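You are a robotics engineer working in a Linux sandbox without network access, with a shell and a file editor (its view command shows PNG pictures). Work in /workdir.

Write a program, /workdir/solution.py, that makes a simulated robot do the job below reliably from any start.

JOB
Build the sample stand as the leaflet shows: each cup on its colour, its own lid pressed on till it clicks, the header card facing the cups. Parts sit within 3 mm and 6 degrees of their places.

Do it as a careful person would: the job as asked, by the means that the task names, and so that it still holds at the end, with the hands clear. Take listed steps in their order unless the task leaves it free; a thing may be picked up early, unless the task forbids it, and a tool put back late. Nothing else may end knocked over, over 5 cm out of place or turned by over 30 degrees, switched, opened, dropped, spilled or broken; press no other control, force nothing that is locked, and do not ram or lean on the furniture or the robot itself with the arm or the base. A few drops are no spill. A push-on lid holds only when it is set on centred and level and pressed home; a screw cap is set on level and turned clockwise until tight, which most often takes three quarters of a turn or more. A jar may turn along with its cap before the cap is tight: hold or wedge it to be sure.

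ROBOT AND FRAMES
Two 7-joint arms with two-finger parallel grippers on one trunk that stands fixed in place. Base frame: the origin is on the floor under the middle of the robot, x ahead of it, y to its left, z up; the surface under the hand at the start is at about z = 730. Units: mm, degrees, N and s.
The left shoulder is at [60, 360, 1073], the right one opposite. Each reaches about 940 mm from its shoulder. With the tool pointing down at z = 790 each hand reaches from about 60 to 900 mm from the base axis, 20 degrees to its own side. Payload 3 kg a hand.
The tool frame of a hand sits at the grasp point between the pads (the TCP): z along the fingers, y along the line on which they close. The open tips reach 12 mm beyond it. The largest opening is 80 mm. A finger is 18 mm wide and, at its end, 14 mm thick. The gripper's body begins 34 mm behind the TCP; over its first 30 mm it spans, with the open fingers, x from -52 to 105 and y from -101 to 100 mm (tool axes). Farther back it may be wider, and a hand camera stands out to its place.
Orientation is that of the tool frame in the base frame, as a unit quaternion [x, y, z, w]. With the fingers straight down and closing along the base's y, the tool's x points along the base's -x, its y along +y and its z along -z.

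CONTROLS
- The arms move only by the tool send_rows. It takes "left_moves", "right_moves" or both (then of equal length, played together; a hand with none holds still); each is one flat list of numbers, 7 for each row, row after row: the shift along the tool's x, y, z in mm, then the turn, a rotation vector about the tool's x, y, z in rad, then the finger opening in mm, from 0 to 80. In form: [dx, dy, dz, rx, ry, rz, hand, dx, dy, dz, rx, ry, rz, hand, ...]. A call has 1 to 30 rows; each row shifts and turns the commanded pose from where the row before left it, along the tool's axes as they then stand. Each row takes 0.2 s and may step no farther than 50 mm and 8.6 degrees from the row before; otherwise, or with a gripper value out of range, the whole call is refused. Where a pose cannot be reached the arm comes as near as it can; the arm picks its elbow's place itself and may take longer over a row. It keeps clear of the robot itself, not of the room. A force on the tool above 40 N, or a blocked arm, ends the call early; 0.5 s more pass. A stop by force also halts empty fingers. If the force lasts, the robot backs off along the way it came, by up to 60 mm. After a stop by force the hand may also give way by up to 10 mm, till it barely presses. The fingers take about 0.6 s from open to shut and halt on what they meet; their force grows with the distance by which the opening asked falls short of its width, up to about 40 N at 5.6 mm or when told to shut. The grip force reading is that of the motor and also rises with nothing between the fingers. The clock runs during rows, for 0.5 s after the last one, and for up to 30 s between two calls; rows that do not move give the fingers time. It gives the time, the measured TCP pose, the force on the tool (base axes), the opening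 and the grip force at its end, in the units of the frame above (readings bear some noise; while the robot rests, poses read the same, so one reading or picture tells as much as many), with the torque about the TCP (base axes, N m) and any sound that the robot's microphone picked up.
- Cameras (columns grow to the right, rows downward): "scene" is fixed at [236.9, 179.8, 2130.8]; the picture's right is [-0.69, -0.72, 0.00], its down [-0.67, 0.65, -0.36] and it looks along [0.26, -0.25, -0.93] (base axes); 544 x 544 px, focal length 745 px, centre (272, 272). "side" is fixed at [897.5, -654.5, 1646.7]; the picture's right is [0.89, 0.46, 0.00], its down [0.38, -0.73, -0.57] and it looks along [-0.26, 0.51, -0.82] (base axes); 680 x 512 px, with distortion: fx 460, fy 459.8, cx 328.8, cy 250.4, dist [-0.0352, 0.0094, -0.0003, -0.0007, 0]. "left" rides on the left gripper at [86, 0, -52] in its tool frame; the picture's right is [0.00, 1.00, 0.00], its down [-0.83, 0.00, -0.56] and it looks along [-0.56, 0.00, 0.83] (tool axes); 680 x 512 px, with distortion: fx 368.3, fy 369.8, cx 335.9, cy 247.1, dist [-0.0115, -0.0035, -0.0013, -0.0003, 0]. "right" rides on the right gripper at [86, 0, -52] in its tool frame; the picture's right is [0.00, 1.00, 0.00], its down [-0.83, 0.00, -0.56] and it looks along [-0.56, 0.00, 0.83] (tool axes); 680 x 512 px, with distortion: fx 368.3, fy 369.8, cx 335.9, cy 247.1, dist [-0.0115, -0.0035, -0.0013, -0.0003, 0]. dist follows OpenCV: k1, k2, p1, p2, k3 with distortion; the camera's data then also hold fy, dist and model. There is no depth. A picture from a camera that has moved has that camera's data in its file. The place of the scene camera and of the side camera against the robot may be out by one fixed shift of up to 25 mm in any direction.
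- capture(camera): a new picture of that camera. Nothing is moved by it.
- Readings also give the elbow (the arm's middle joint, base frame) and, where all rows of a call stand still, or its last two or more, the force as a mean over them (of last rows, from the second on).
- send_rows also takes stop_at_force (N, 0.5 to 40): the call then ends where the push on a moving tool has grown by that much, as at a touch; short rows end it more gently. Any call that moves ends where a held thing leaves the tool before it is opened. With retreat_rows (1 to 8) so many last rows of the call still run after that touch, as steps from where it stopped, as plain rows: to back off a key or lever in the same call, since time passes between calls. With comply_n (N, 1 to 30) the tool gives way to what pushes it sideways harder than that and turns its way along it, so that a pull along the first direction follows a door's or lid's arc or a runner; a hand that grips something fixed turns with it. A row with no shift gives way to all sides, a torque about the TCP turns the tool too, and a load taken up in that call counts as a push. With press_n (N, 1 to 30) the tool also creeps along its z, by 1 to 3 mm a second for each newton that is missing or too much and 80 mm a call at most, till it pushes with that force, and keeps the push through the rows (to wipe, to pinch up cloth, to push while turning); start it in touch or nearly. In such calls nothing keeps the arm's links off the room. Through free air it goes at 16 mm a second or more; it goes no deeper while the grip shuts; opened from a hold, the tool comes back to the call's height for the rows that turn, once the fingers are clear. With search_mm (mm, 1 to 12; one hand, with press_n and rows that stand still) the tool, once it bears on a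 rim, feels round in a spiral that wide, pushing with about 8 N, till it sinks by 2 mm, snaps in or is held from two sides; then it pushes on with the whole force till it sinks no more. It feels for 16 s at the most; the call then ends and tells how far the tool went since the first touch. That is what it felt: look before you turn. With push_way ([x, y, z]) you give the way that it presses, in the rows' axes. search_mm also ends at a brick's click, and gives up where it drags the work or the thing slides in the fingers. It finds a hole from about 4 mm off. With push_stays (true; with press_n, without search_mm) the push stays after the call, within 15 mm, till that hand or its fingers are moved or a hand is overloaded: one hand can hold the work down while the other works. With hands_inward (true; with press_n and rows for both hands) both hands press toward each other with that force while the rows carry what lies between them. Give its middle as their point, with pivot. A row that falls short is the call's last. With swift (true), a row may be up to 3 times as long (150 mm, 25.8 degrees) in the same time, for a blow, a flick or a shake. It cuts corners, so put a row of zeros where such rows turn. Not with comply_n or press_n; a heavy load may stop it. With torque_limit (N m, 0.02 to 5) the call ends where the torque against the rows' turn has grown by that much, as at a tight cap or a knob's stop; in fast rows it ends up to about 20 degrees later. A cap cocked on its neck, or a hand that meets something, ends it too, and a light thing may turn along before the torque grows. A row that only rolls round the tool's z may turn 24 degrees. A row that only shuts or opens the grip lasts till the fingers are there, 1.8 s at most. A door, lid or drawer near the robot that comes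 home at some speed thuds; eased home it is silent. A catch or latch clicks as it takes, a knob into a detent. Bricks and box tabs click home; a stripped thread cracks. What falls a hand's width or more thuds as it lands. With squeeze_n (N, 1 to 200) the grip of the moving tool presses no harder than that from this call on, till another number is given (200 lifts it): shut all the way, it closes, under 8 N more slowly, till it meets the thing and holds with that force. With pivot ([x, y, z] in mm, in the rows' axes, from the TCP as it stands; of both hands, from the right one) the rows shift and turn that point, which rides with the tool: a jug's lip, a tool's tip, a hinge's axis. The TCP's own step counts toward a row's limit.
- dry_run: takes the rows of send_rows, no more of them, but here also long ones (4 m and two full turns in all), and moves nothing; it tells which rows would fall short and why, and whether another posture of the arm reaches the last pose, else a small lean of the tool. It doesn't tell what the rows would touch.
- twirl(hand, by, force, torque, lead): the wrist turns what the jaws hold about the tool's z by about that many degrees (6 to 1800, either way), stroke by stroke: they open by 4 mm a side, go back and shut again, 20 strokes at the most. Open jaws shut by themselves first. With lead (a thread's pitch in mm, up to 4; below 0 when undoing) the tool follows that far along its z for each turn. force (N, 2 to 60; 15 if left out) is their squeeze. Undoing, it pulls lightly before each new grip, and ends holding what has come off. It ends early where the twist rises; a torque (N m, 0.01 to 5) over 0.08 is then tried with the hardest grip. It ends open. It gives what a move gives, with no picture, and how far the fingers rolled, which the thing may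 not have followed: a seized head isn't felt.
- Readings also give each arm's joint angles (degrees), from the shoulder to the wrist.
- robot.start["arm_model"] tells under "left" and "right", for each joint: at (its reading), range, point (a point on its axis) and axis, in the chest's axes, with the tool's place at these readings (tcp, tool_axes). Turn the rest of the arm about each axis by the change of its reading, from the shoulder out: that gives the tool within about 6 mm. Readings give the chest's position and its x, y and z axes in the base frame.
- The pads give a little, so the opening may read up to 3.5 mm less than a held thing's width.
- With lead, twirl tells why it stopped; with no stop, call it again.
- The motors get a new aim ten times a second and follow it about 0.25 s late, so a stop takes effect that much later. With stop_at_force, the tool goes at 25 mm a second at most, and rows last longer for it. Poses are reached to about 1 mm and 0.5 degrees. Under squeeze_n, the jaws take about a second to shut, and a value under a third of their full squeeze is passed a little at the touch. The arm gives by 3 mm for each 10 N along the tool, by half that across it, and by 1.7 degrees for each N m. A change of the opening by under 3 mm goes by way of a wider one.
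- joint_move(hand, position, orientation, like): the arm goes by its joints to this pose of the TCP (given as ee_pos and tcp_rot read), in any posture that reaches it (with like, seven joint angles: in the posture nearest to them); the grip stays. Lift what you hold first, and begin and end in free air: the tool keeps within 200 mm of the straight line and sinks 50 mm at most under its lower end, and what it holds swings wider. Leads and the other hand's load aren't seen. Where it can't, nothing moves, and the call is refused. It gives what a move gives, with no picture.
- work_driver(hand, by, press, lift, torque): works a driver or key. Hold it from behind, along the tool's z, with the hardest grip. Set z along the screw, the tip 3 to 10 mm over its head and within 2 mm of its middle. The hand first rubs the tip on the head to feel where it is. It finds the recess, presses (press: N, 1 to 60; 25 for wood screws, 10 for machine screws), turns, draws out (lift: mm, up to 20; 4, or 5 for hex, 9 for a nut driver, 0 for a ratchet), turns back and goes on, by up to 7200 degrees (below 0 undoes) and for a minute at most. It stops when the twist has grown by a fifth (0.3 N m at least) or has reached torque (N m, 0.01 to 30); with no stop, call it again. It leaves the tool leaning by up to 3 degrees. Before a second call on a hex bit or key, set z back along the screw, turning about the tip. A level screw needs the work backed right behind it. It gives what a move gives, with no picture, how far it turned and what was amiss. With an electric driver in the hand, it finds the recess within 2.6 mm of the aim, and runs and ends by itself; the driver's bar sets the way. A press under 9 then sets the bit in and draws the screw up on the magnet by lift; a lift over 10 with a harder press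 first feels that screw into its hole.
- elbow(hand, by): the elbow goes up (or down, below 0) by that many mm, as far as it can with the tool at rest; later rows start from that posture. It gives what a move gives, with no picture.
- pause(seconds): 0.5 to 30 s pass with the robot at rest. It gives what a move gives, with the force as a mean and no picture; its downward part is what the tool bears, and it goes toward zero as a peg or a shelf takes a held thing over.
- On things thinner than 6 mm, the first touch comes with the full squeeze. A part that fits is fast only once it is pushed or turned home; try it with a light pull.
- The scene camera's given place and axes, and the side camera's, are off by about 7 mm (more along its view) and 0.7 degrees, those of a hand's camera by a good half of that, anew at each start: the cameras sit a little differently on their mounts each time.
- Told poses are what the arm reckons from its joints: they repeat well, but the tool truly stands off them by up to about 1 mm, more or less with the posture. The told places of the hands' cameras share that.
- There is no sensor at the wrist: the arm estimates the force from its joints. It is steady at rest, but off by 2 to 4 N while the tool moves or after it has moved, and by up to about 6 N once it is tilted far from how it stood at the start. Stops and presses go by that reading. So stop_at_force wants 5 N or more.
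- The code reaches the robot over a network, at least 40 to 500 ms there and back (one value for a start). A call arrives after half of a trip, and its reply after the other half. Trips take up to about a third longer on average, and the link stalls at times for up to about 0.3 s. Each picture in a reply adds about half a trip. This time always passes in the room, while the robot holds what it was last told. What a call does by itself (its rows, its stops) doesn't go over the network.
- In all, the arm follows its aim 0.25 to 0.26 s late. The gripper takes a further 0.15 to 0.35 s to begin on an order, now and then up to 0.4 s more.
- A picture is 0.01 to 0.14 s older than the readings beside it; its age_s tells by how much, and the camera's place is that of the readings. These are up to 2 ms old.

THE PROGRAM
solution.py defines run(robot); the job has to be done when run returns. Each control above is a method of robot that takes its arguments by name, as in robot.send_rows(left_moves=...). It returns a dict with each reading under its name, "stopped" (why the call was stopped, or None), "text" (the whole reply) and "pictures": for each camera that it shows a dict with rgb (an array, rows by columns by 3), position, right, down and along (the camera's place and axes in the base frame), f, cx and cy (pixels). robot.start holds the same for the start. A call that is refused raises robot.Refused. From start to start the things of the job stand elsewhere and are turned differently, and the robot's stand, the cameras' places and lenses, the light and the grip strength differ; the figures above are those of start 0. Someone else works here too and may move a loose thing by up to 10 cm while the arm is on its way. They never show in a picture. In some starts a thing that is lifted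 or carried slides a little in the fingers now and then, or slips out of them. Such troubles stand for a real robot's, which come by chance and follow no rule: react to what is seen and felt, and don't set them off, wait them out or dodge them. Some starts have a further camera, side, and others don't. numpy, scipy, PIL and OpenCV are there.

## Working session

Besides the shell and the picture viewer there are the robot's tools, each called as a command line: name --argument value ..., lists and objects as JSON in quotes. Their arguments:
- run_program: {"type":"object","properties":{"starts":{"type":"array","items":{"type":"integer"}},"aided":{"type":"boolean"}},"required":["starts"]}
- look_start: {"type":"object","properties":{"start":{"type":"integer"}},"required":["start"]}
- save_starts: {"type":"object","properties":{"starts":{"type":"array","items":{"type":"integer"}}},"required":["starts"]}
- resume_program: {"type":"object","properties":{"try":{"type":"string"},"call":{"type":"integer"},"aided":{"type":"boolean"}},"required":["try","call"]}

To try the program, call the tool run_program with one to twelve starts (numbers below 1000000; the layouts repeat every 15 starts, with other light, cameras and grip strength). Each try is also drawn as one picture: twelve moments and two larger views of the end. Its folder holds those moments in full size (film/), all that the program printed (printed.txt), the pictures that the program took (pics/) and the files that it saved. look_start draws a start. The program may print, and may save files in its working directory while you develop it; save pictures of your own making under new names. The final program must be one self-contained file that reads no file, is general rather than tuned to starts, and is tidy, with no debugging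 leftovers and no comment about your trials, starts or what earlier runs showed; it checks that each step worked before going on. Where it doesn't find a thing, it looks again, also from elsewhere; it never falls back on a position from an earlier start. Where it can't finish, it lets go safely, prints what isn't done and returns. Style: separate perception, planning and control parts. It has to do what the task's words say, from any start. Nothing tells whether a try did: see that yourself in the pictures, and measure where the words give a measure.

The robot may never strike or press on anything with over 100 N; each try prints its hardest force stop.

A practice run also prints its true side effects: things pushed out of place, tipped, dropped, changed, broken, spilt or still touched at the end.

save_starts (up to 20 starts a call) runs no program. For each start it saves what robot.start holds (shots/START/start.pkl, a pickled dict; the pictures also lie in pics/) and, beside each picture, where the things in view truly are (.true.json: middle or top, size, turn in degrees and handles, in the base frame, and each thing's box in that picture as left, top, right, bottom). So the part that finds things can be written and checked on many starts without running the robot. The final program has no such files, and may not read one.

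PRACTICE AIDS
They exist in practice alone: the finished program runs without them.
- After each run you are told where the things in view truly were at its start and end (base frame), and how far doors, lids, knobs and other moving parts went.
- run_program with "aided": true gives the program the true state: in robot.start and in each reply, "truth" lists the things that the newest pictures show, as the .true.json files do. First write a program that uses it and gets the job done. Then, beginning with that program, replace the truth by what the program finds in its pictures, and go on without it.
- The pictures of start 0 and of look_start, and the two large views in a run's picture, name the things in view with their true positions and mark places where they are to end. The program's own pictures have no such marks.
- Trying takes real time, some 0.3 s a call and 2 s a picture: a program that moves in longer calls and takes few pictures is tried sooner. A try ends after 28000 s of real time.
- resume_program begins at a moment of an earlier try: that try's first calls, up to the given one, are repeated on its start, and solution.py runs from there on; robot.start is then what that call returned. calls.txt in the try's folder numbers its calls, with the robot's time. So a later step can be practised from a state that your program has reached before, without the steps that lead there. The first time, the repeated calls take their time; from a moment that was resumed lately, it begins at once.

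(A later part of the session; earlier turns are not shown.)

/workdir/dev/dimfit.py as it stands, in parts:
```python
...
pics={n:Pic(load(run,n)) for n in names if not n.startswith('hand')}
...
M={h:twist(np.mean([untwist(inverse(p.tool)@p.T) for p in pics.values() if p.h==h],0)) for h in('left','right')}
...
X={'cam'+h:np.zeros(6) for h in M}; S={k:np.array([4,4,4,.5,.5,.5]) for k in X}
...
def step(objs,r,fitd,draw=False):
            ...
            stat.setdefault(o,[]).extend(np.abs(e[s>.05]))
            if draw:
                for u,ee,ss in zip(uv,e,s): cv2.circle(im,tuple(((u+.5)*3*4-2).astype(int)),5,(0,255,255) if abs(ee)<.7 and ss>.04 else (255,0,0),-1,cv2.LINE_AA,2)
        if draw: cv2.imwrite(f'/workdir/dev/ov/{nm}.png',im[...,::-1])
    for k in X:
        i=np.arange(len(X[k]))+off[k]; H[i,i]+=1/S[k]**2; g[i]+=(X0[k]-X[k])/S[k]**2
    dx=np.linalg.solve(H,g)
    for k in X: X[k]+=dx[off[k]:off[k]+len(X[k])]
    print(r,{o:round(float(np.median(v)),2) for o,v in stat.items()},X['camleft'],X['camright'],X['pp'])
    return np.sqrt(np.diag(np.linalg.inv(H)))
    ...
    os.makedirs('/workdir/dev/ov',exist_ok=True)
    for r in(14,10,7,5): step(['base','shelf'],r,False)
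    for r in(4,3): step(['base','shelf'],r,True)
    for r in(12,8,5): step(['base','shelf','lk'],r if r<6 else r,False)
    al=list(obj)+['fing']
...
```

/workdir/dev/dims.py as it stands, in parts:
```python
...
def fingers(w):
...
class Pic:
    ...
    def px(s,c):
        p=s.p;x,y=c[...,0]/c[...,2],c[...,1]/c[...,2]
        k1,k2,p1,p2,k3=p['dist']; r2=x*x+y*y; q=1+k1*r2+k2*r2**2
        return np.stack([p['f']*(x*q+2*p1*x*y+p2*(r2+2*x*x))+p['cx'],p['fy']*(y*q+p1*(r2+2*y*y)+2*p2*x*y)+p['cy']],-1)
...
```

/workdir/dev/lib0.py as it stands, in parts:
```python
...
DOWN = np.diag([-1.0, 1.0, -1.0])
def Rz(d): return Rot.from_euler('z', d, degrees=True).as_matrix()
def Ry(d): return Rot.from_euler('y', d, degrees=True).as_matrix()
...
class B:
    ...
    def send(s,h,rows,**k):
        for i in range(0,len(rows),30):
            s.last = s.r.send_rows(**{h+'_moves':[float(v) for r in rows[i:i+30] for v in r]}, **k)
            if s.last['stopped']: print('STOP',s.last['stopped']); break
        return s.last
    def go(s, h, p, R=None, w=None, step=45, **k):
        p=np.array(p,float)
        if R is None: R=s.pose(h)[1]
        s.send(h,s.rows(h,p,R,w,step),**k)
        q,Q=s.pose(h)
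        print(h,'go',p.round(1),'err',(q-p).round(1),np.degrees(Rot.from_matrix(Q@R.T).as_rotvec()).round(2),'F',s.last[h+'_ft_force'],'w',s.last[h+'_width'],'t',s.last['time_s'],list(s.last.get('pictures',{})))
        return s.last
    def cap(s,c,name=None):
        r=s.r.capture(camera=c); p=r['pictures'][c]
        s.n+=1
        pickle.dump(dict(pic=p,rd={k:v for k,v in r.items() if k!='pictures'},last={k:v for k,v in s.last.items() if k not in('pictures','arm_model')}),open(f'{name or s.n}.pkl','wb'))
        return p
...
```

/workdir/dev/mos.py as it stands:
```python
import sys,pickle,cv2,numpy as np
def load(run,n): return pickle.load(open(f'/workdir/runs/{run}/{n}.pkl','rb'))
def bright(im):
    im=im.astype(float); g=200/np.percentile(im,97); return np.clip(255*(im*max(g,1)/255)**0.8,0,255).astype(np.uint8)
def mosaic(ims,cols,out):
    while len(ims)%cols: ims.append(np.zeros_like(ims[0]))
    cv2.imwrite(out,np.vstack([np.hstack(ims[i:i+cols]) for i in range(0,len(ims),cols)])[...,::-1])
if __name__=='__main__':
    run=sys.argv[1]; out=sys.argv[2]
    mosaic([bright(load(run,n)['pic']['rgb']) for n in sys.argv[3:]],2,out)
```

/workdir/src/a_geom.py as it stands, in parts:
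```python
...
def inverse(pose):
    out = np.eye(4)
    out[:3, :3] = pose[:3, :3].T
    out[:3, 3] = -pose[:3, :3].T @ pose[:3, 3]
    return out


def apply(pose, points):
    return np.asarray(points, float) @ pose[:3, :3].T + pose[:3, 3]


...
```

View /workdir/dev/a.png

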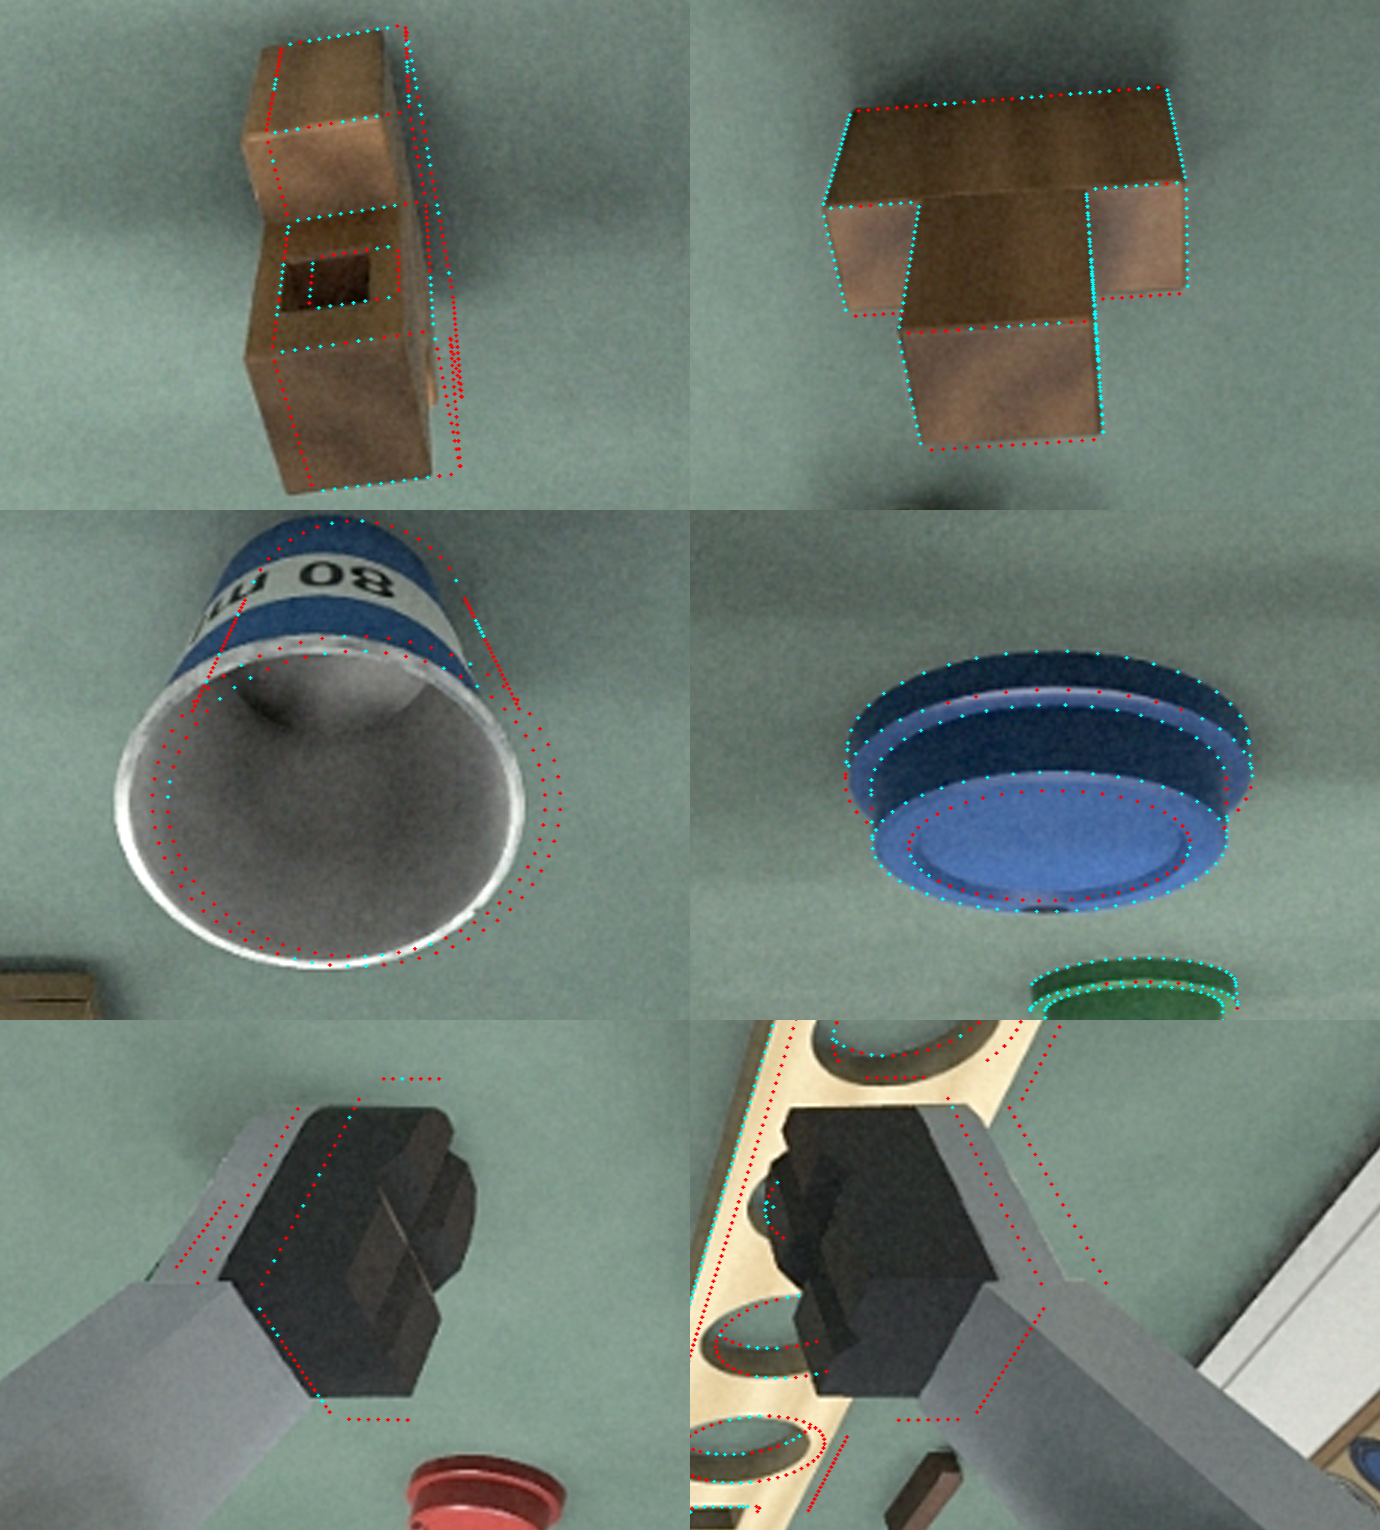

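```bash
cd /workdir/dev; python3 - <<'E'
import re
s=open('dimfit.py').read()
s=s.replace("    for r in(14,10,7,5): step(['base','shelf'],r,False)\n","""    sh=fingers(80.05)(D)
    for h in M:
        ps=[p for p in pics.values() if p.h==h and p.w>79]; p=ps[0]
        im=np.median([q.im for q in ps],0).astype(np.float32); G=cv2.GaussianBlur(np.sqrt((cv2.Sobel(im,-1,1,0)**2+cv2.Sobel(im,-1,0,1)**2).sum(2)),(0,0),1.)
        c=apply(inverse(M[h]),sh.points); g=np.array(list(itertools.product(np.arange(-9,9,.4),repeat=3)))
        uv=p.px(c[None]-g[:,None]).round().astype(int); sc=G[uv[...,1].clip(0,511),uv[...,0].clip(0,679)].mean(1)
        X['cam'+h][:3]=g[sc.argmax()]; print(h,X['cam'+h])
    for r in(4,3): step(['fing'],r,False)
    for r in(10,7,5): step(['base','shelf','fing'],r,False)
""").replace("for r in(12,8,5): step(['base','shelf','lk'],r if r<6 else r,False)","X['Olk'][0]=-1.2").replace("step(['base','shelf'],r,True)","step(['base','shelf','fing'],r,True)")
s=s.replace("    print(r,{o:round","    if draw or r==10: print(r,{o:round")
open('dimfit.py','w').write(s)
E
python3 dimfit.py;python3 - <<'E'
from dims import *
def crop(n,x,y,w=230,h=170): return cv2.imread(f'ov/{n}.png')[y*3:(y+h)*3,x*3:(x+w)*3,::-1]
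mosaic([crop('up_0',210,160),crop('peg_0',220,190),crop('cupb_0',220,160),crop('cupg_1',220,150),crop('base_l1',20,340),crop('base_l1',440,340)],2,'a.png')
E
```

```text
{'left': array([ 86.43,   0.02, -52.06, -26.81, -26.86,  87.08]), 'right': array([ 86.3 ,  -0.07, -52.06, -26.77, -26.85,  87.1 ])}
left [ 4.2  0.2 -0.6  0.   0.   0. ]
right [-2.2  2.2 -1.4  0.   0.   0. ]
10 {'base': 1.55, 'shelf': 2.14, 'fing': 0.87} [ 4.43  0.5  -0.84 -0.28 -0.19  0.06] [-1.95  2.36 -1.7  -0.31 -0.16  0.13] [-0.75  2.07  0.01]
2.5 {'base': 0.12, 'shelf': 0.1, 'u0': 0.2, 'u1': 0.18, 'cy': 0.24, 'fing': 0.21, 'p0': 0.1, 'cb': 0.21, 'lk': 0.93, 'cg': 0.18, 'lg': 0.36, 'lr': 0.32, 'ly': 0.29, 'p1': 0.15, 'lb': 0.32, 'ck': 0.39, 'cr': 0.22} [ 4.58 -1.41  2.71 -0.06 -0.19  0.16] [-2.11  0.18  1.92 -0.28  0.08  0.29] [-0.32 -0.28  0.  ]
bL=197.74 bW=46.80 bH=21.83 mx=175.84 my=-6.91 mw=9.50 ml=24.46 sl=80.83 sy=34.07 sw=2.93 sL=194.80 sW=28.89 sH=8.75 qw=9.97 ql=11.47 qx=175.89 uw=8.79 ul=23.71 uh=27.43 tl=10.86 th=54.47 hw=5.34 hz0=36.84±0.1 hz1=47.24 pw=4.39 pl=27.83 pc=3.17±0.3 pe=3.19 cw=80.00±1.5 ct=2.50±1.5 cz0=6.00±1.5 cz1=121.00±1.5 cband=55.00±1.5 fx=8.90 fy=9.31 fz0=-7.69±0.1 fz1=12.54±0.2 fo=14.11 xy=-132.09 ry=18.92 hy=18.08 sxy=-132.04 xg=-74.02 rg=20.70 hg=19.92 sxg=-73.99 xr=-11.23 rr=22.81 hr=22.03 sxr=-11.24 xb=55.25 rb=23.40 hb=22.69 sxb=55.21 xk=124.54 rk=23.89 hk=23.29 sxk=124.50 cRy=20.41 cHy=42.32±0.6 cBy=14.99 lRy=21.91 lTy=17.79 lUy=18.44 lIy=13.14 cRg=22.70 cHg=47.35±0.6 cBg=16.84 lRg=24.26 lTg=20.15 lUg=20.79 lIg=15.13 cRr=25.04±0.2 cHr=49.63±0.6 cBr=18.66±0.4 lRr=26.73 lTr=22.61 lUr=23.29 lIr=17.57 cRb=26.39 cHb=56.34±0.6 cBb=19.49 lRb=27.91 lTb=23.77 lUb=24.39 lIb=19.00 cRk=28.05 cHk=63.54±0.6 cBk=20.05 lRk=29.99 lTk=25.52 lUk=26.62 lIk=20.37 rim=0.94±0.6 rimw=1.93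 cT=1.45 lH=13.88 lS=5.23
base [-0.32 -0.02 -0.01]; shelf [ 0.03  0.27 -0.19]; u0 [-0.02 -0.22  0.17]; u1 [ 0.35 -0.22 -0.3 ]; p0 [-0.02 -0.03  0.16]; p1 [ 0.03 -0.09 -0.18]; cy [0.2  0.08 0.  ]; cg [0.57 0.5  0.  ]; cr [-0.08  0.28  0.  ]; cb [0.53 0.37 0.  ]; ck [ 0.2   0.26 -0.  ]; ly [-0.01  0.87 -0.  ]; lg [-0.26  0.41 -0.  ]; lr [-0.24  0.46 -0.  ]; lb [-0.33  0.59 -0.  ]; lk [-1.99  0.22 -0.  ]; 
[0.27 0.18 0.2  0.02 0.02 0.02]
```

View /workdir/dev/a.png

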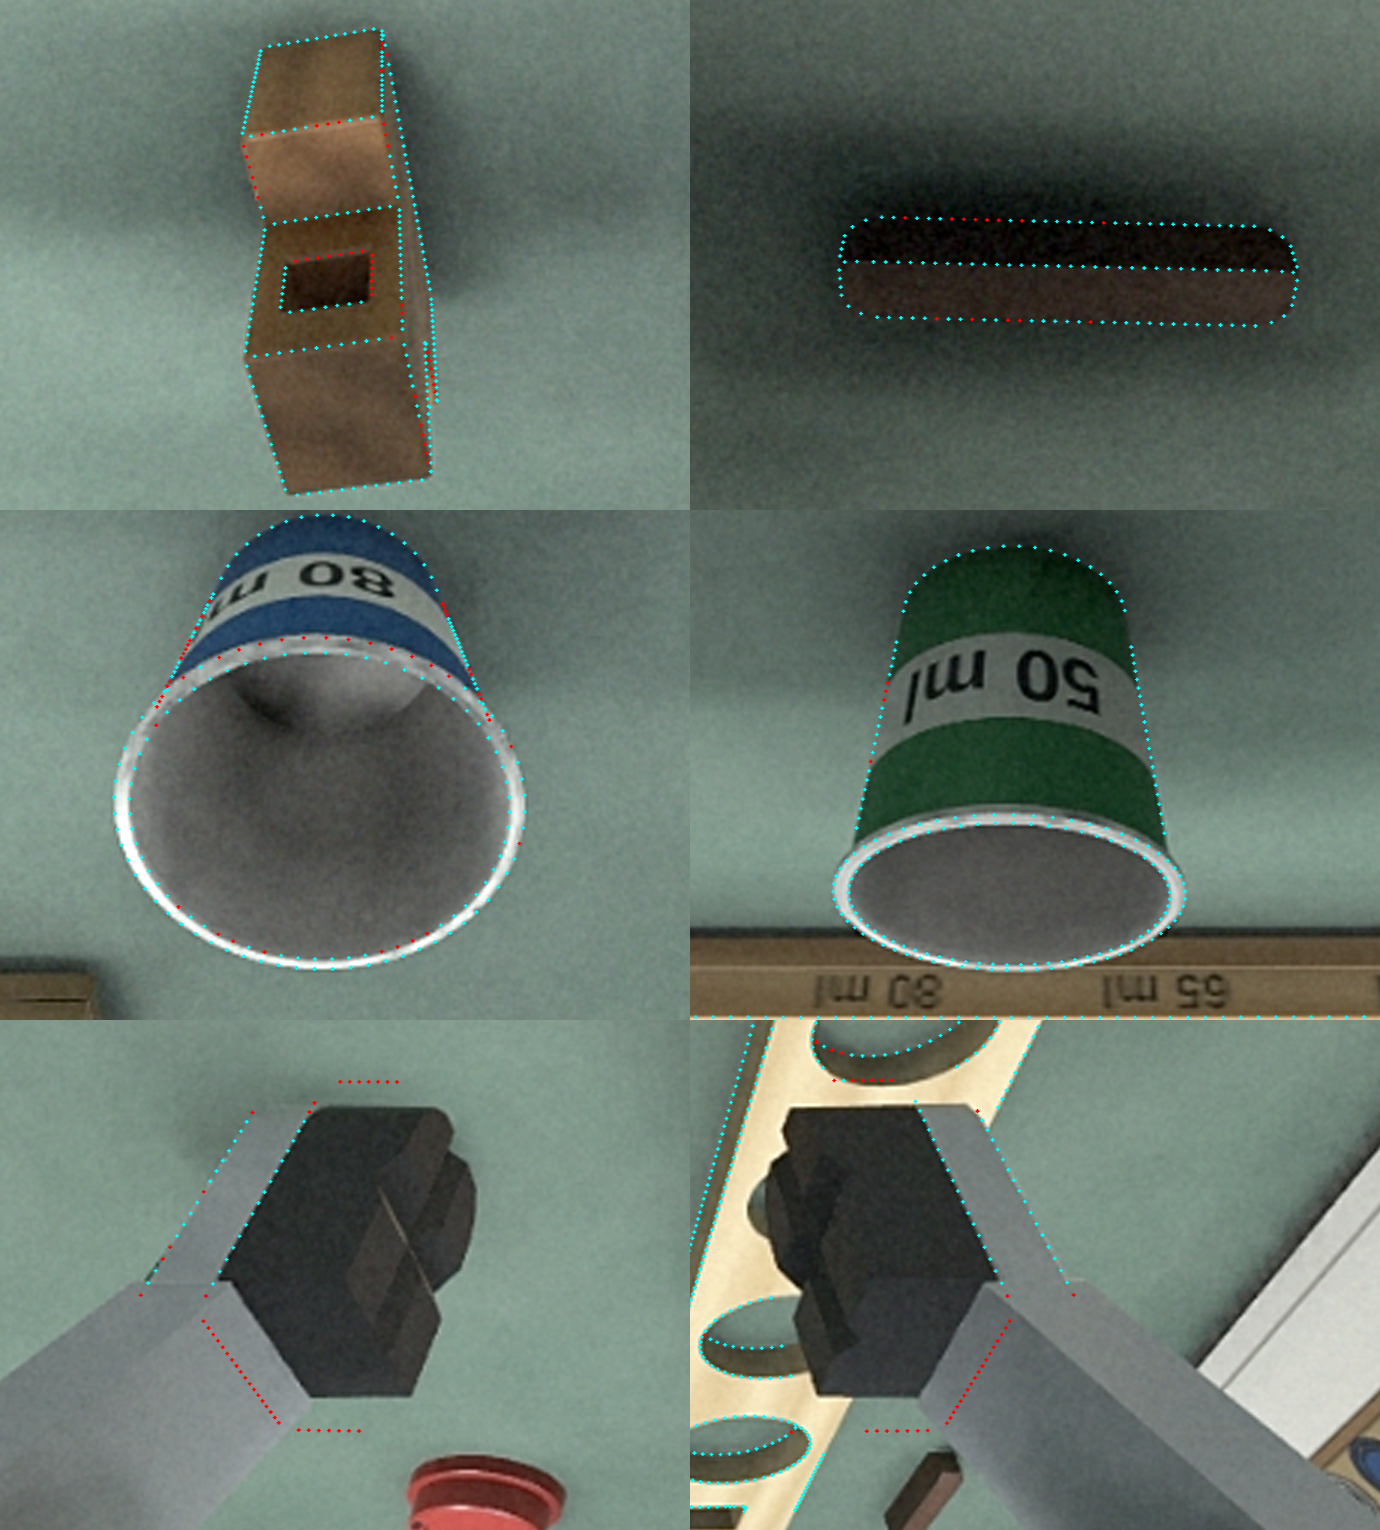

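```bash
cd /workdir; cat dev/lib0.py > solution.py; cat >> solution.py <<'E'
def run(robot):
    b=B(robot); h='right'
    def show(tag):
        L=b.last; print(tag,L[h+'_ee_pos'],L[h+'_tcp_rot'],'F',L[h+'_ft_force'],L[h+'_ft_torque'],'w',L[h+'_width'],L[h+'_finger_force'],'t',L['time_s'],L['stopped'])
    b.go(h,[520,-150,900],DOWN); show('arr')
    for i in range(3): b.last=robot.pause(seconds=0.5); show('pause')
    for i in range(4): b.send(h,[[0,0,0,0,0,0,80]]); show('zero')
    for i in range(5): b.send(h,[[0,0.3,0,0,0,0,80]]); show('y+.3')
    for i in range(4): b.send(h,[[0,-0.3,0,0,0,0,80]]); show('y-.3')
    for i in range(4): b.send(h,[[0.5,0,0,0,0,0,80],[0,0,0,0,0,0,80],[0,0,0,0,0,0,80]]); show('x-.5')
    for i in range(3): b.send(h,[[0,0,5,0,0,0,80],[0,0,5,0,0,0,80]]); show('z-10')
    print(b.last['text'])
    r=robot.dry_run(right_moves=[-450,0,0,0,0,0,80]); print(r)
    r=robot.dry_run(right_moves=[-100,0,0,0,0,0,80]); print(r)
    # table touch
    b.go(h,[480,-80,755],DOWN,w=0); b.go(h,[480,-80,750],DOWN,w=0)
    b.send(h,[[0,0,1,0,0,0,0]]*15,stop_at_force=5); show('touch'); print(b.last['text'].split('\n')[0:1],{k:v for k,v in b.last.items() if not k.startswith(('left','right','text','chest'))})
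    for i in range(2): b.last=robot.pause(seconds=0.5); show('pause')
    for i in range(3): b.send(h,[[0,0,1,0,0,0,0]]); show('z-1')
    b.send(h,[[0,0,0,0,0,0,0]]); show('zero')
    b.send(h,[[0,0,0,0,0,0,0]]*10,press_n=10); show('press');print({k:v for k,v in b.last.items() if not k.startswith(('left','right','text','chest'))})
    b.send(h,[[0,0,0,0,0,0,0]]); show('zero')
    for i in range(4): b.send(h,[[0,0,-1,0,0,0,0]]); show('z+1')
    b.go(h,[480,-80,900],DOWN)
    # holder: push on its front
    R=Rz(5)@Ry(-45)@DOWN
    b.go(h,[780,-268,830],R); b.go(h,[825,-265,752],R); b.cap(h,'h0')
    d=R.T@np.array([0.996,0.087,0])
    b.send(h,[list(d*2)+[0,0,0,0]]*22,stop_at_force=8); show('push holder'); b.cap(h,'h1')
    b.go(h,[780,-268,830],R); b.cap(h,'h2')
    # base: push on its front
    b.go(h,[520,-100,850],DOWN); b.go(h,[520,-100,752],DOWN)
    b.send(h,[[-1,0,0,0,0,0,0]]*22,stop_at_force=12); show('push base')
    b.go(h,[500,-100,900],DOWN)
E
```

```text
(no output)
```

run_program --starts '[8]' --aided true

```text
start 8: the program ran to its end; ended at 70 s after 53 calls; force stops 1, the hardest at 40 N; side effects: none; picture: runs/005_start8/film.png
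truly, at the start (base frame, mm): sample stand base middle [589.0, 15.0, 741.0], turned -90.0 degrees; holed shelf middle [703.0, -22.0, 734.0], turned -90.0 degrees; wooden upright middle [781.0, 161.0, 758.0], turned -78.0 degrees; dark cross peg middle [782.0, 91.0, 734.0], turned -96.0 degrees; wooden upright middle [658.0, 367.0, 758.0], turned 100.0 degrees; dark cross peg middle [778.0, -195.0, 734.0], turned 178.0 degrees; header card middle [881.0, -260.0, 793.0], turned -85.0 degrees; yellow sample cup middle [645.0, 269.0, 751.0], turned -175.0 degrees; green sample cup middle [431.0, -6.0, 753.0], turned 155.0 degrees; red sample cup middle [863.0, 345.0, 755.0], turned -24.0 degrees; blue sample cup middle [462.0, 263.0, 758.0], turned -75.0 degrees; black sample cup middle [545.0, 422.0, 762.0], turned -43.0 degrees; yellow cup lid middle [459.0, -282.0, 737.0], turned -125.0 degrees; green cup lid middle [747.0, -324.0, 737.0], turned 67.0 degrees; red cup lid middle [428.0, -196.0, 737.0], turned -117.0 degrees; blue cup lid middle [630.0, -346.0, 737.0], turned 89.0 degrees
truly, at the end (base frame, mm): sample stand base middle [590.0, 15.0, 741.0], turned -90.0 degrees; holed shelf middle [703.0, -22.0, 734.0], turned -90.0 degrees; wooden upright middle [781.0, 161.0, 758.0], turned -78.0 degrees; dark cross peg middle [782.0, 91.0, 734.0], turned -96.0 degrees; wooden upright middle [658.0, 367.0, 758.0], turned 100.0 degrees; dark cross peg middle [778.0, -195.0, 734.0], turned 178.0 degrees; header card middle [890.0, -260.0, 793.0], turned -85.0 degrees; yellow sample cup middle [645.0, 269.0, 751.0], turned -175.0 degrees; green sample cup middle [431.0, -6.0, 753.0], turned 155.0 degrees; red sample cup middle [863.0, 345.0, 755.0], turned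 -24.0 degrees; blue sample cup middle [462.0, 263.0, 758.0], turned -75.0 degrees; black sample cup middle [545.0, 422.0, 762.0], turned -43.0 degrees; yellow cup lid middle [459.0, -282.0, 737.0], turned -125.0 degrees; green cup lid middle [747.0, -324.0, 737.0], turned 67.0 degrees; red cup lid middle [428.0, -196.0, 737.0], turned -117.0 degrees; blue cup lid middle [630.0, -346.0, 737.0], turned 89.0 degrees
 {'name': 'green cup lid', 'centre': [747.0, -324.0, 737.0], 'size': [49.0, 49.0, 14.0], 'yaw': 67.0, 'tilt': 0, 'foot_top_z': [730.0, 744.0]}, {'name': 'red cup lid', 'centre': [428.0, -196.0, 737.0], 'size': [54.0, 54.0, 14.0], 'yaw': -117.0, 'tilt': 0, 'foot_top_z': [730.0, 744.0]}, {'name': 'blue cup lid', 'centre': [630.0, -346.0, 737.0], 'size': [57.0, 57.0, 14.0], 'yaw': 89.0, 'tilt': 0, 'foot_top_z': [730.0, 744.0]}], 'pictures': {}}
zero [479.3, -79.9, 742.1] [-0.001, 1.0, 0.001, 0.001] F [-3.5, -2.7, 10.5] [-0.19, 0.25, 0.31] w 0.0 22.4 t 43.5 None
z+1 [479.4, -79.9, 742.1] [-0.001, 1.0, 0.001, 0.001] F [-2.3, -1.8, 8.7] [-0.18, 0.25, 0.27] w 0.0 23.0 t 44.5 None
z+1 [479.4, -79.9, 742.1] [-0.001, 1.0, 0.001, 0.001] F [-2.7, -2.0, 6.8] [-0.17, 0.16, 0.3] w 0.0 22.4 t 45.4 None
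z+1 [479.4, -79.9, 742.1] [-0.001, 1.0, 0.001, 0.001] F [-1.8, -1.2, 4.0] [-0.16, 0.14, 0.27] w 0.0 22.6 t 46.3 None
z+1 [479.4, -79.9, 742.2] [-0.001, 1.0, 0.002, 0.002] F [-1.4, -1.3, 1.1] [-0.03, 0.07, 0.25] w 0.0 22.8 t 47.3 None
right go [480. -80. 900.] err [ 0.3 -0.1  0.1] [-0.11 -0.11  0.  ] F [-0.9, -0.4, -0.5] w 0.0 t 48.8 []
right go [ 780. -268.  830.] err [-1.2  1.3 -0.7] [0.05 0.4  0.24] F [-3.0, 1.6, 1.5] w 0.0 t 51.4 []
STOP stopped in row 3 (right hand): the force on the tool passed its limit at 40 N (the readings are from after the stop); the commanded pose is now the measured one
right go [ 825. -265.  752.] err [-4.2 -0.3 10.5] [-0.28  0.79 -0.51] F [-1.8, 2.6, 1.4] w 13.6 t 52.9 []
push holder [864.0, -262.5, 762.9] [-0.036, 0.924, 0.013, 0.379] F [-3.4, 0.8, 2.8] [-0.5, -0.3, -0.28] w 0.0 0.2 t 58.4 None
right go [ 780. -268.  830.] err [ 0.  -0.2 -1.2] [0.   0.03 0.09] F [-2.6, 1.0, 1.0] w 0.0 t 60.2 []
right go [ 520. -100.  850.] err [-0.8 -1.4 -0.7] [-0.34 -0.57  0.  ] F [-1.0, 0.0, 0.0] w 0.0 t 62.6 []
right go [ 520. -100.  752.] err [-0.3  1.1  0.4] [ 0.34  0.34 -0.11] F [-0.5, -1.1, 0.0] w 0.0 t 64.0 []
STOP stopped in row 18 (right hand): the force on the tool changed by as much as was asked; the commanded pose now lies on the row's line, as far along as the tool got
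push base [534.8, -98.7, 752.5] [0.0, 1.0, 0.003, -0.002] F [-2.0, -0.7, 0.8] [-0.19, -0.1, 0.15] w 0.0 0.2 t 68.3 stopped in row 18 (right hand): the force on the tool changed by as much as was asked; the commanded pose now lies on the row's line, as far along as the tool got
right go [ 500. -100.  900.] err [ 0.8 -0.6 -0.3] [ 0.11  0.   -0.11] F [0.1, 0.2, -0.7] w 0.0 t 69.8 []
```

```bash
cd /workdir; cut -c1-420 $(ls -d runs/*/ | tail -1)printed.txt | sed 's/.truth.*//' | grep -v '^left\|^chest'
```

```text
right go [ 520. -150.  900.] err [ 1.  -0.7  0.6] [0.   0.   0.23] F [-1.2, -0.2, 0.5] w 80.1 t 2.5 []
arr [521.0, -150.7, 900.6] [-0.002, 1.0, 0.0, 0.0] F [-1.2, -0.2, 0.5] [-0.24, -0.12, 0.1] w 80.1 0.1 t 2.5 None
pause [520.9, -150.6, 900.5] [-0.002, 1.0, 0.0, 0.0] F [-0.4, 0.7, 0.3] [-0.31, -0.02, 0.12] w 80.1 0.1 t 3.7 None
pause [520.9, -150.7, 900.5] [-0.002, 1.0, 0.0, 0.0] F [0.3, 0.1, -0.1] [-0.26, 0.04, 0.13] w 80.1 0.1 t 4.9 None
pause [520.9, -150.7, 900.5] [-0.002, 1.0, 0.0, 0.0] F [0.0, 0.1, -0.1] [-0.27, 0.01, 0.1] w 80.1 0.0 t 6.1 None
zero [519.6, -149.4, 900.3] [-0.002, 1.0, 0.0, 0.0] F [-1.0, -1.6, 0.4] [-0.01, 0.03, 0.03] w 80.1 0.0 t 7.9 None
zero [519.7, -149.6, 900.3] [-0.002, 1.0, 0.0, 0.0] F [-0.1, -1.7, 0.7] [0.03, 0.12, -0.02] w 80.1 0.1 t 8.8 None
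zero [519.7, -149.6, 900.3] [-0.002, 1.0, 0.0, 0.0] F [0.1, -1.7, 0.8] [0.02, 0.11, 0.01] w 80.1 0.0 t 9.7 None
zero [519.6, -149.6, 900.3] [-0.002, 1.0, 0.0, 0.0] F [-0.6, -1.4, 0.2] [-0.02, 0.0, 0.05] w 80.1 0.1 t 10.6 None
y+.3 [519.7, -149.6, 900.3] [-0.002, 1.0, 0.0, 0.0] F [-0.4, -2.2, 0.3] [0.04, 0.04, 0.06] w 80.1 0.2 t 11.6 None
y+.3 [519.6, -149.6, 900.3] [-0.002, 1.0, 0.0, 0.0] F [-0.5, -2.3, 0.1] [0.07, 0.02, 0.05] w 80.1 0.1 t 12.5 None
y+.3 [519.7, -149.6, 900.3] [-0.002, 1.0, 0.0, 0.0] F [-0.9, -2.1, 0.6] [0.04, -0.03, 0.07] w 80.1 0.1 t 13.4 None
y+.3 [519.8, -148.5, 900.6] [-0.002, 1.0, 0.0, 0.0] F [-0.7, -1.4, 0.6] [-0.08, 0.0, 0.12] w 80.1 0.0 t 14.4 None
y+.3 [519.8, -148.6, 900.6] [-0.002, 1.0, 0.0, 0.0] F [-1.1, -1.7, 1.0] [-0.04, 0.01, 0.11] w 80.1 0.0 t 15.3 None
y-.3 [519.8, -148.6, 900.6] [-0.002, 1.0, 0.0, 0.0] F [-1.5, -1.2, 1.0] [-0.14, -0.01, 0.09] w 80.1 0.1 t 16.2 None
y-.3 [519.8, -148.6, 900.6] [-0.002, 1.0, 0.0, 0.0] F [-1.0, -1.2, 1.1] [-0.13, 0.02, 0.07] w 80.1 0.0 t 17.2 None
y-.3 [519.7, -149.7, 900.6] [-0.002, 1.0, 0.0, 0.0] F [-1.7, -0.1, 0.0] [-0.29, -0.09, 0.15] w 80.1 0.2 t 18.1 None
y-.3 [519.7, -149.7, 900.6] [-0.002, 1.0, 0.0, 0.0] F [-1.7, -0.1, -1.0] [-0.24, -0.1, 0.12] w 80.1 0.0 t 19.0 None
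x-.5 [519.7, -149.7, 900.6] [-0.002, 1.0, 0.0, 0.0] F [-2.1, -0.8, -0.6] [-0.17, -0.14, 0.11] w 80.1 0.1 t 20.4 None
x-.5 [519.2, -149.8, 900.5] [-0.002, 1.0, 0.0, 0.0] F [-1.2, -0.5, -0.5] [-0.07, -0.02, 0.24] w 80.1 0.0 t 21.7 None
x-.5 [519.2, -149.8, 900.5] [-0.002, 1.0, 0.0, 0.0] F [-1.3, -0.7, 0.1] [-0.1, -0.04, 0.21] w 80.1 0.1 t 23.0 None
x-.5 [518.1, -149.6, 900.4] [-0.002, 1.0, 0.0, 0.0] F [-0.9, -0.1, -0.1] [-0.18, -0.01, 0.14] w 80.1 0.1 t 24.4 None
z-10 [518.4, -149.5, 890.4] [-0.002, 1.0, 0.0, 0.0] F [-1.8, 0.3, 0.5] [-0.14, -0.09, 0.23] w 80.1 0.2 t 25.5 None
z-10 [518.1, -149.7, 880.2] [-0.002, 1.0, 0.0, 0.0] F [-1.5, -0.5, 1.4] [-0.03, -0.05, 0.31] w 80.1 0.1 t 26.6 None
z-10 [518.1, -149.7, 869.8] [-0.002, 1.0, 0.0, 0.0] F [-2.5, -0.5, 0.8] [-0.11, -0.29, 0.46] w 80.1 0.0 t 27.8 None
time_s: 27.8
right_ee_pos: [518.1, -149.7, 869.8]
right_tcp_rot: [-0.002, 1.0, 0.0, 0.0]
right_ft_force: [-2.5, -0.5, 0.8]
right_ft_torque: [-0.11, -0.29, 0.46]
right_width: 80.1
right_finger_force: 0.0
right_joint angles: [13.3, 12.6, 10.9, 136.7, -4.6, 31.0, 27.8]
right_elbow: [200.0, -310.9, 1363.9]
right joints allow a turn about the tool's z of: [100.0, -270.0]
{'stopped': None, 'text': 'right hand would fall short: row 1 (row 1: the arm is stretched; short by 129.0 mm and 0.0 degrees; no clear posture reaches the last pose from here)', 'right hand would fall short': 'row 1 (row 1: the arm is stretched; short by 129.0 mm and 0.0 degrees; no clear posture reaches the last pose from here)', 
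{'stopped': None, 'text': 'every row is in reach', 'every row is in reach': '', 
right go [480. -80. 755.] err [ 0.6  0.  -0.5] [-0.23  0.23 -0.46] F [-1.4, -0.7, 0.5] w 0.0 t 29.7 []
right go [480. -80. 750.] err [-0.4  0.4  0.5] [ 0.23 -0.23  0.11] F [-1.0, -1.4, 1.1] w 0.0 t 30.6 []
STOP stopped in row 12 (right hand): the force on the tool changed by as much as was asked; the commanded pose now lies on the row's line, as far along as the tool got
touch [479.2, -79.9, 742.2] [-0.001, 1.0, 0.002, 0.002] F [-1.2, 0.1, 1.2] [-0.19, 0.02, 0.32] w 0.0 22.7 t 33.7 stopped in row 12 (right hand): the force on the tool changed by as much as was asked; the commanded pose now lies on the row's line, as far along as the tool got
['time_s: 33.7'] {'stopped': "stopped in row 12 (right hand): the force on the tool changed by as much as was asked; the commanded pose now lies on the row's line, as far along as the tool got", 'time_s': 33.7, 'stopped in row 12 (right hand)': "the force on the tool changed by as much as was asked; the commanded pose now lies on the row's line, as far along as the tool got", 
pause [479.3, -79.9, 742.2] [-0.001, 1.0, 0.002, 0.002] F [-1.2, -0.4, 0.7] [-0.14, 0.02, 0.3] w 0.0 22.6 t 35.0 None
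pause [479.3, -79.9, 742.2] [-0.001, 1.0, 0.002, 0.002] F [-1.0, -0.5, 0.7] [-0.13, 0.05, 0.29] w 0.0 22.7 t 36.2 None
z-1 [479.3, -79.9, 742.1] [-0.001, 1.0, 0.002, 0.002] F [-1.2, -1.6, 3.8] [-0.13, 0.11, 0.25] w 0.0 22.2 t 37.1 None
z-1 [479.3, -79.9, 742.1] [-0.001, 1.0, 0.001, 0.002] F [-2.0, -2.1, 5.8] [-0.15, 0.15, 0.32] w 0.0 22.4 t 38.0 None
z-1 [479.3, -79.9, 742.1] [-0.001, 1.0, 0.001, 0.001] F [-2.9, -3.0, 7.9] [-0.14, 0.2, 0.34] w 0.0 23.0 t 39.0 None
zero [479.3, -79.9, 742.1] [-0.001, 1.0, 0.001, 0.001] F [-2.8, -2.8, 7.9] [-0.15, 0.23, 0.34] w 0.0 22.8 t 39.9 None
press [479.3, -79.9, 742.1] [-0.001, 1.0, 0.001, 0.001] F [-3.6, -3.0, 10.5] [-0.16, 0.26, 0.3] w 0.0 22.6 t 42.6 None
{'stopped': None, 'time_s': 42.6, 
zero [479.3, -79.9, 742.1] [-0.001, 1.0, 0.001, 0.001] F [-3.5, -2.7, 10.5] [-0.19, 0.25, 0.31] w 0.0 22.4 t 43.5 None
z+1 [479.4, -79.9, 742.1] [-0.001, 1.0, 0.001, 0.001] F [-2.3, -1.8, 8.7] [-0.18, 0.25, 0.27] w 0.0 23.0 t 44.5 None
z+1 [479.4, -79.9, 742.1] [-0.001, 1.0, 0.001, 0.001] F [-2.7, -2.0, 6.8] [-0.17, 0.16, 0.3] w 0.0 22.4 t 45.4 None
z+1 [479.4, -79.9, 742.1] [-0.001, 1.0, 0.001, 0.001] F [-1.8, -1.2, 4.0] [-0.16, 0.14, 0.27] w 0.0 22.6 t 46.3 None
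z+1 [479.4, -79.9, 742.2] [-0.001, 1.0, 0.002, 0.002] F [-1.4, -1.3, 1.1] [-0.03, 0.07, 0.25] w 0.0 22.8 t 47.3 None
right go [480. -80. 900.] err [ 0.3 -0.1  0.1] [-0.11 -0.11  0.  ] F [-0.9, -0.4, -0.5] w 0.0 t 48.8 []
right go [ 780. -268.  830.] err [-1.2  1.3 -0.7] [0.05 0.4  0.24] F [-3.0, 1.6, 1.5] w 0.0 t 51.4 []
STOP stopped in row 3 (right hand): the force on the tool passed its limit at 40 N (the readings are from after the stop); the commanded pose is now the measured one
right go [ 825. -265.  752.] err [-4.2 -0.3 10.5] [-0.28  0.79 -0.51] F [-1.8, 2.6, 1.4] w 13.6 t 52.9 []
push holder [864.0, -262.5, 762.9] [-0.036, 0.924, 0.013, 0.379] F [-3.4, 0.8, 2.8] [-0.5, -0.3, -0.28] w 0.0 0.2 t 58.4 None
right go [ 780. -268.  830.] err [ 0.  -0.2 -1.2] [0.   0.03 0.09] F [-2.6, 1.0, 1.0] w 0.0 t 60.2 []
right go [ 520. -100.  850.] err [-0.8 -1.4 -0.7] [-0.34 -0.57  0.  ] F [-1.0, 0.0, 0.0] w 0.0 t 62.6 []
right go [ 520. -100.  752.] err [-0.3  1.1  0.4] [ 0.34  0.34 -0.11] F [-0.5, -1.1, 0.0] w 0.0 t 64.0 []
STOP stopped in row 18 (right hand): the force on the tool changed by as much as was asked; the commanded pose now lies on the row's line, as far along as the tool got
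push base [534.8, -98.7, 752.5] [0.0, 1.0, 0.003, -0.002] F [-2.0, -0.7, 0.8] [-0.19, -0.1, 0.15] w 0.0 0.2 t 68.3 stopped in row 18 (right hand): the force on the tool changed by as much as was asked; the commanded pose now lies on the row's line, as far along as the tool got
right go [ 500. -100.  900.] err [ 0.8 -0.6 -0.3] [ 0.11  0.   -0.11] F [0.1, 0.2, -0.7] w 0.0 t 69.8 []
```

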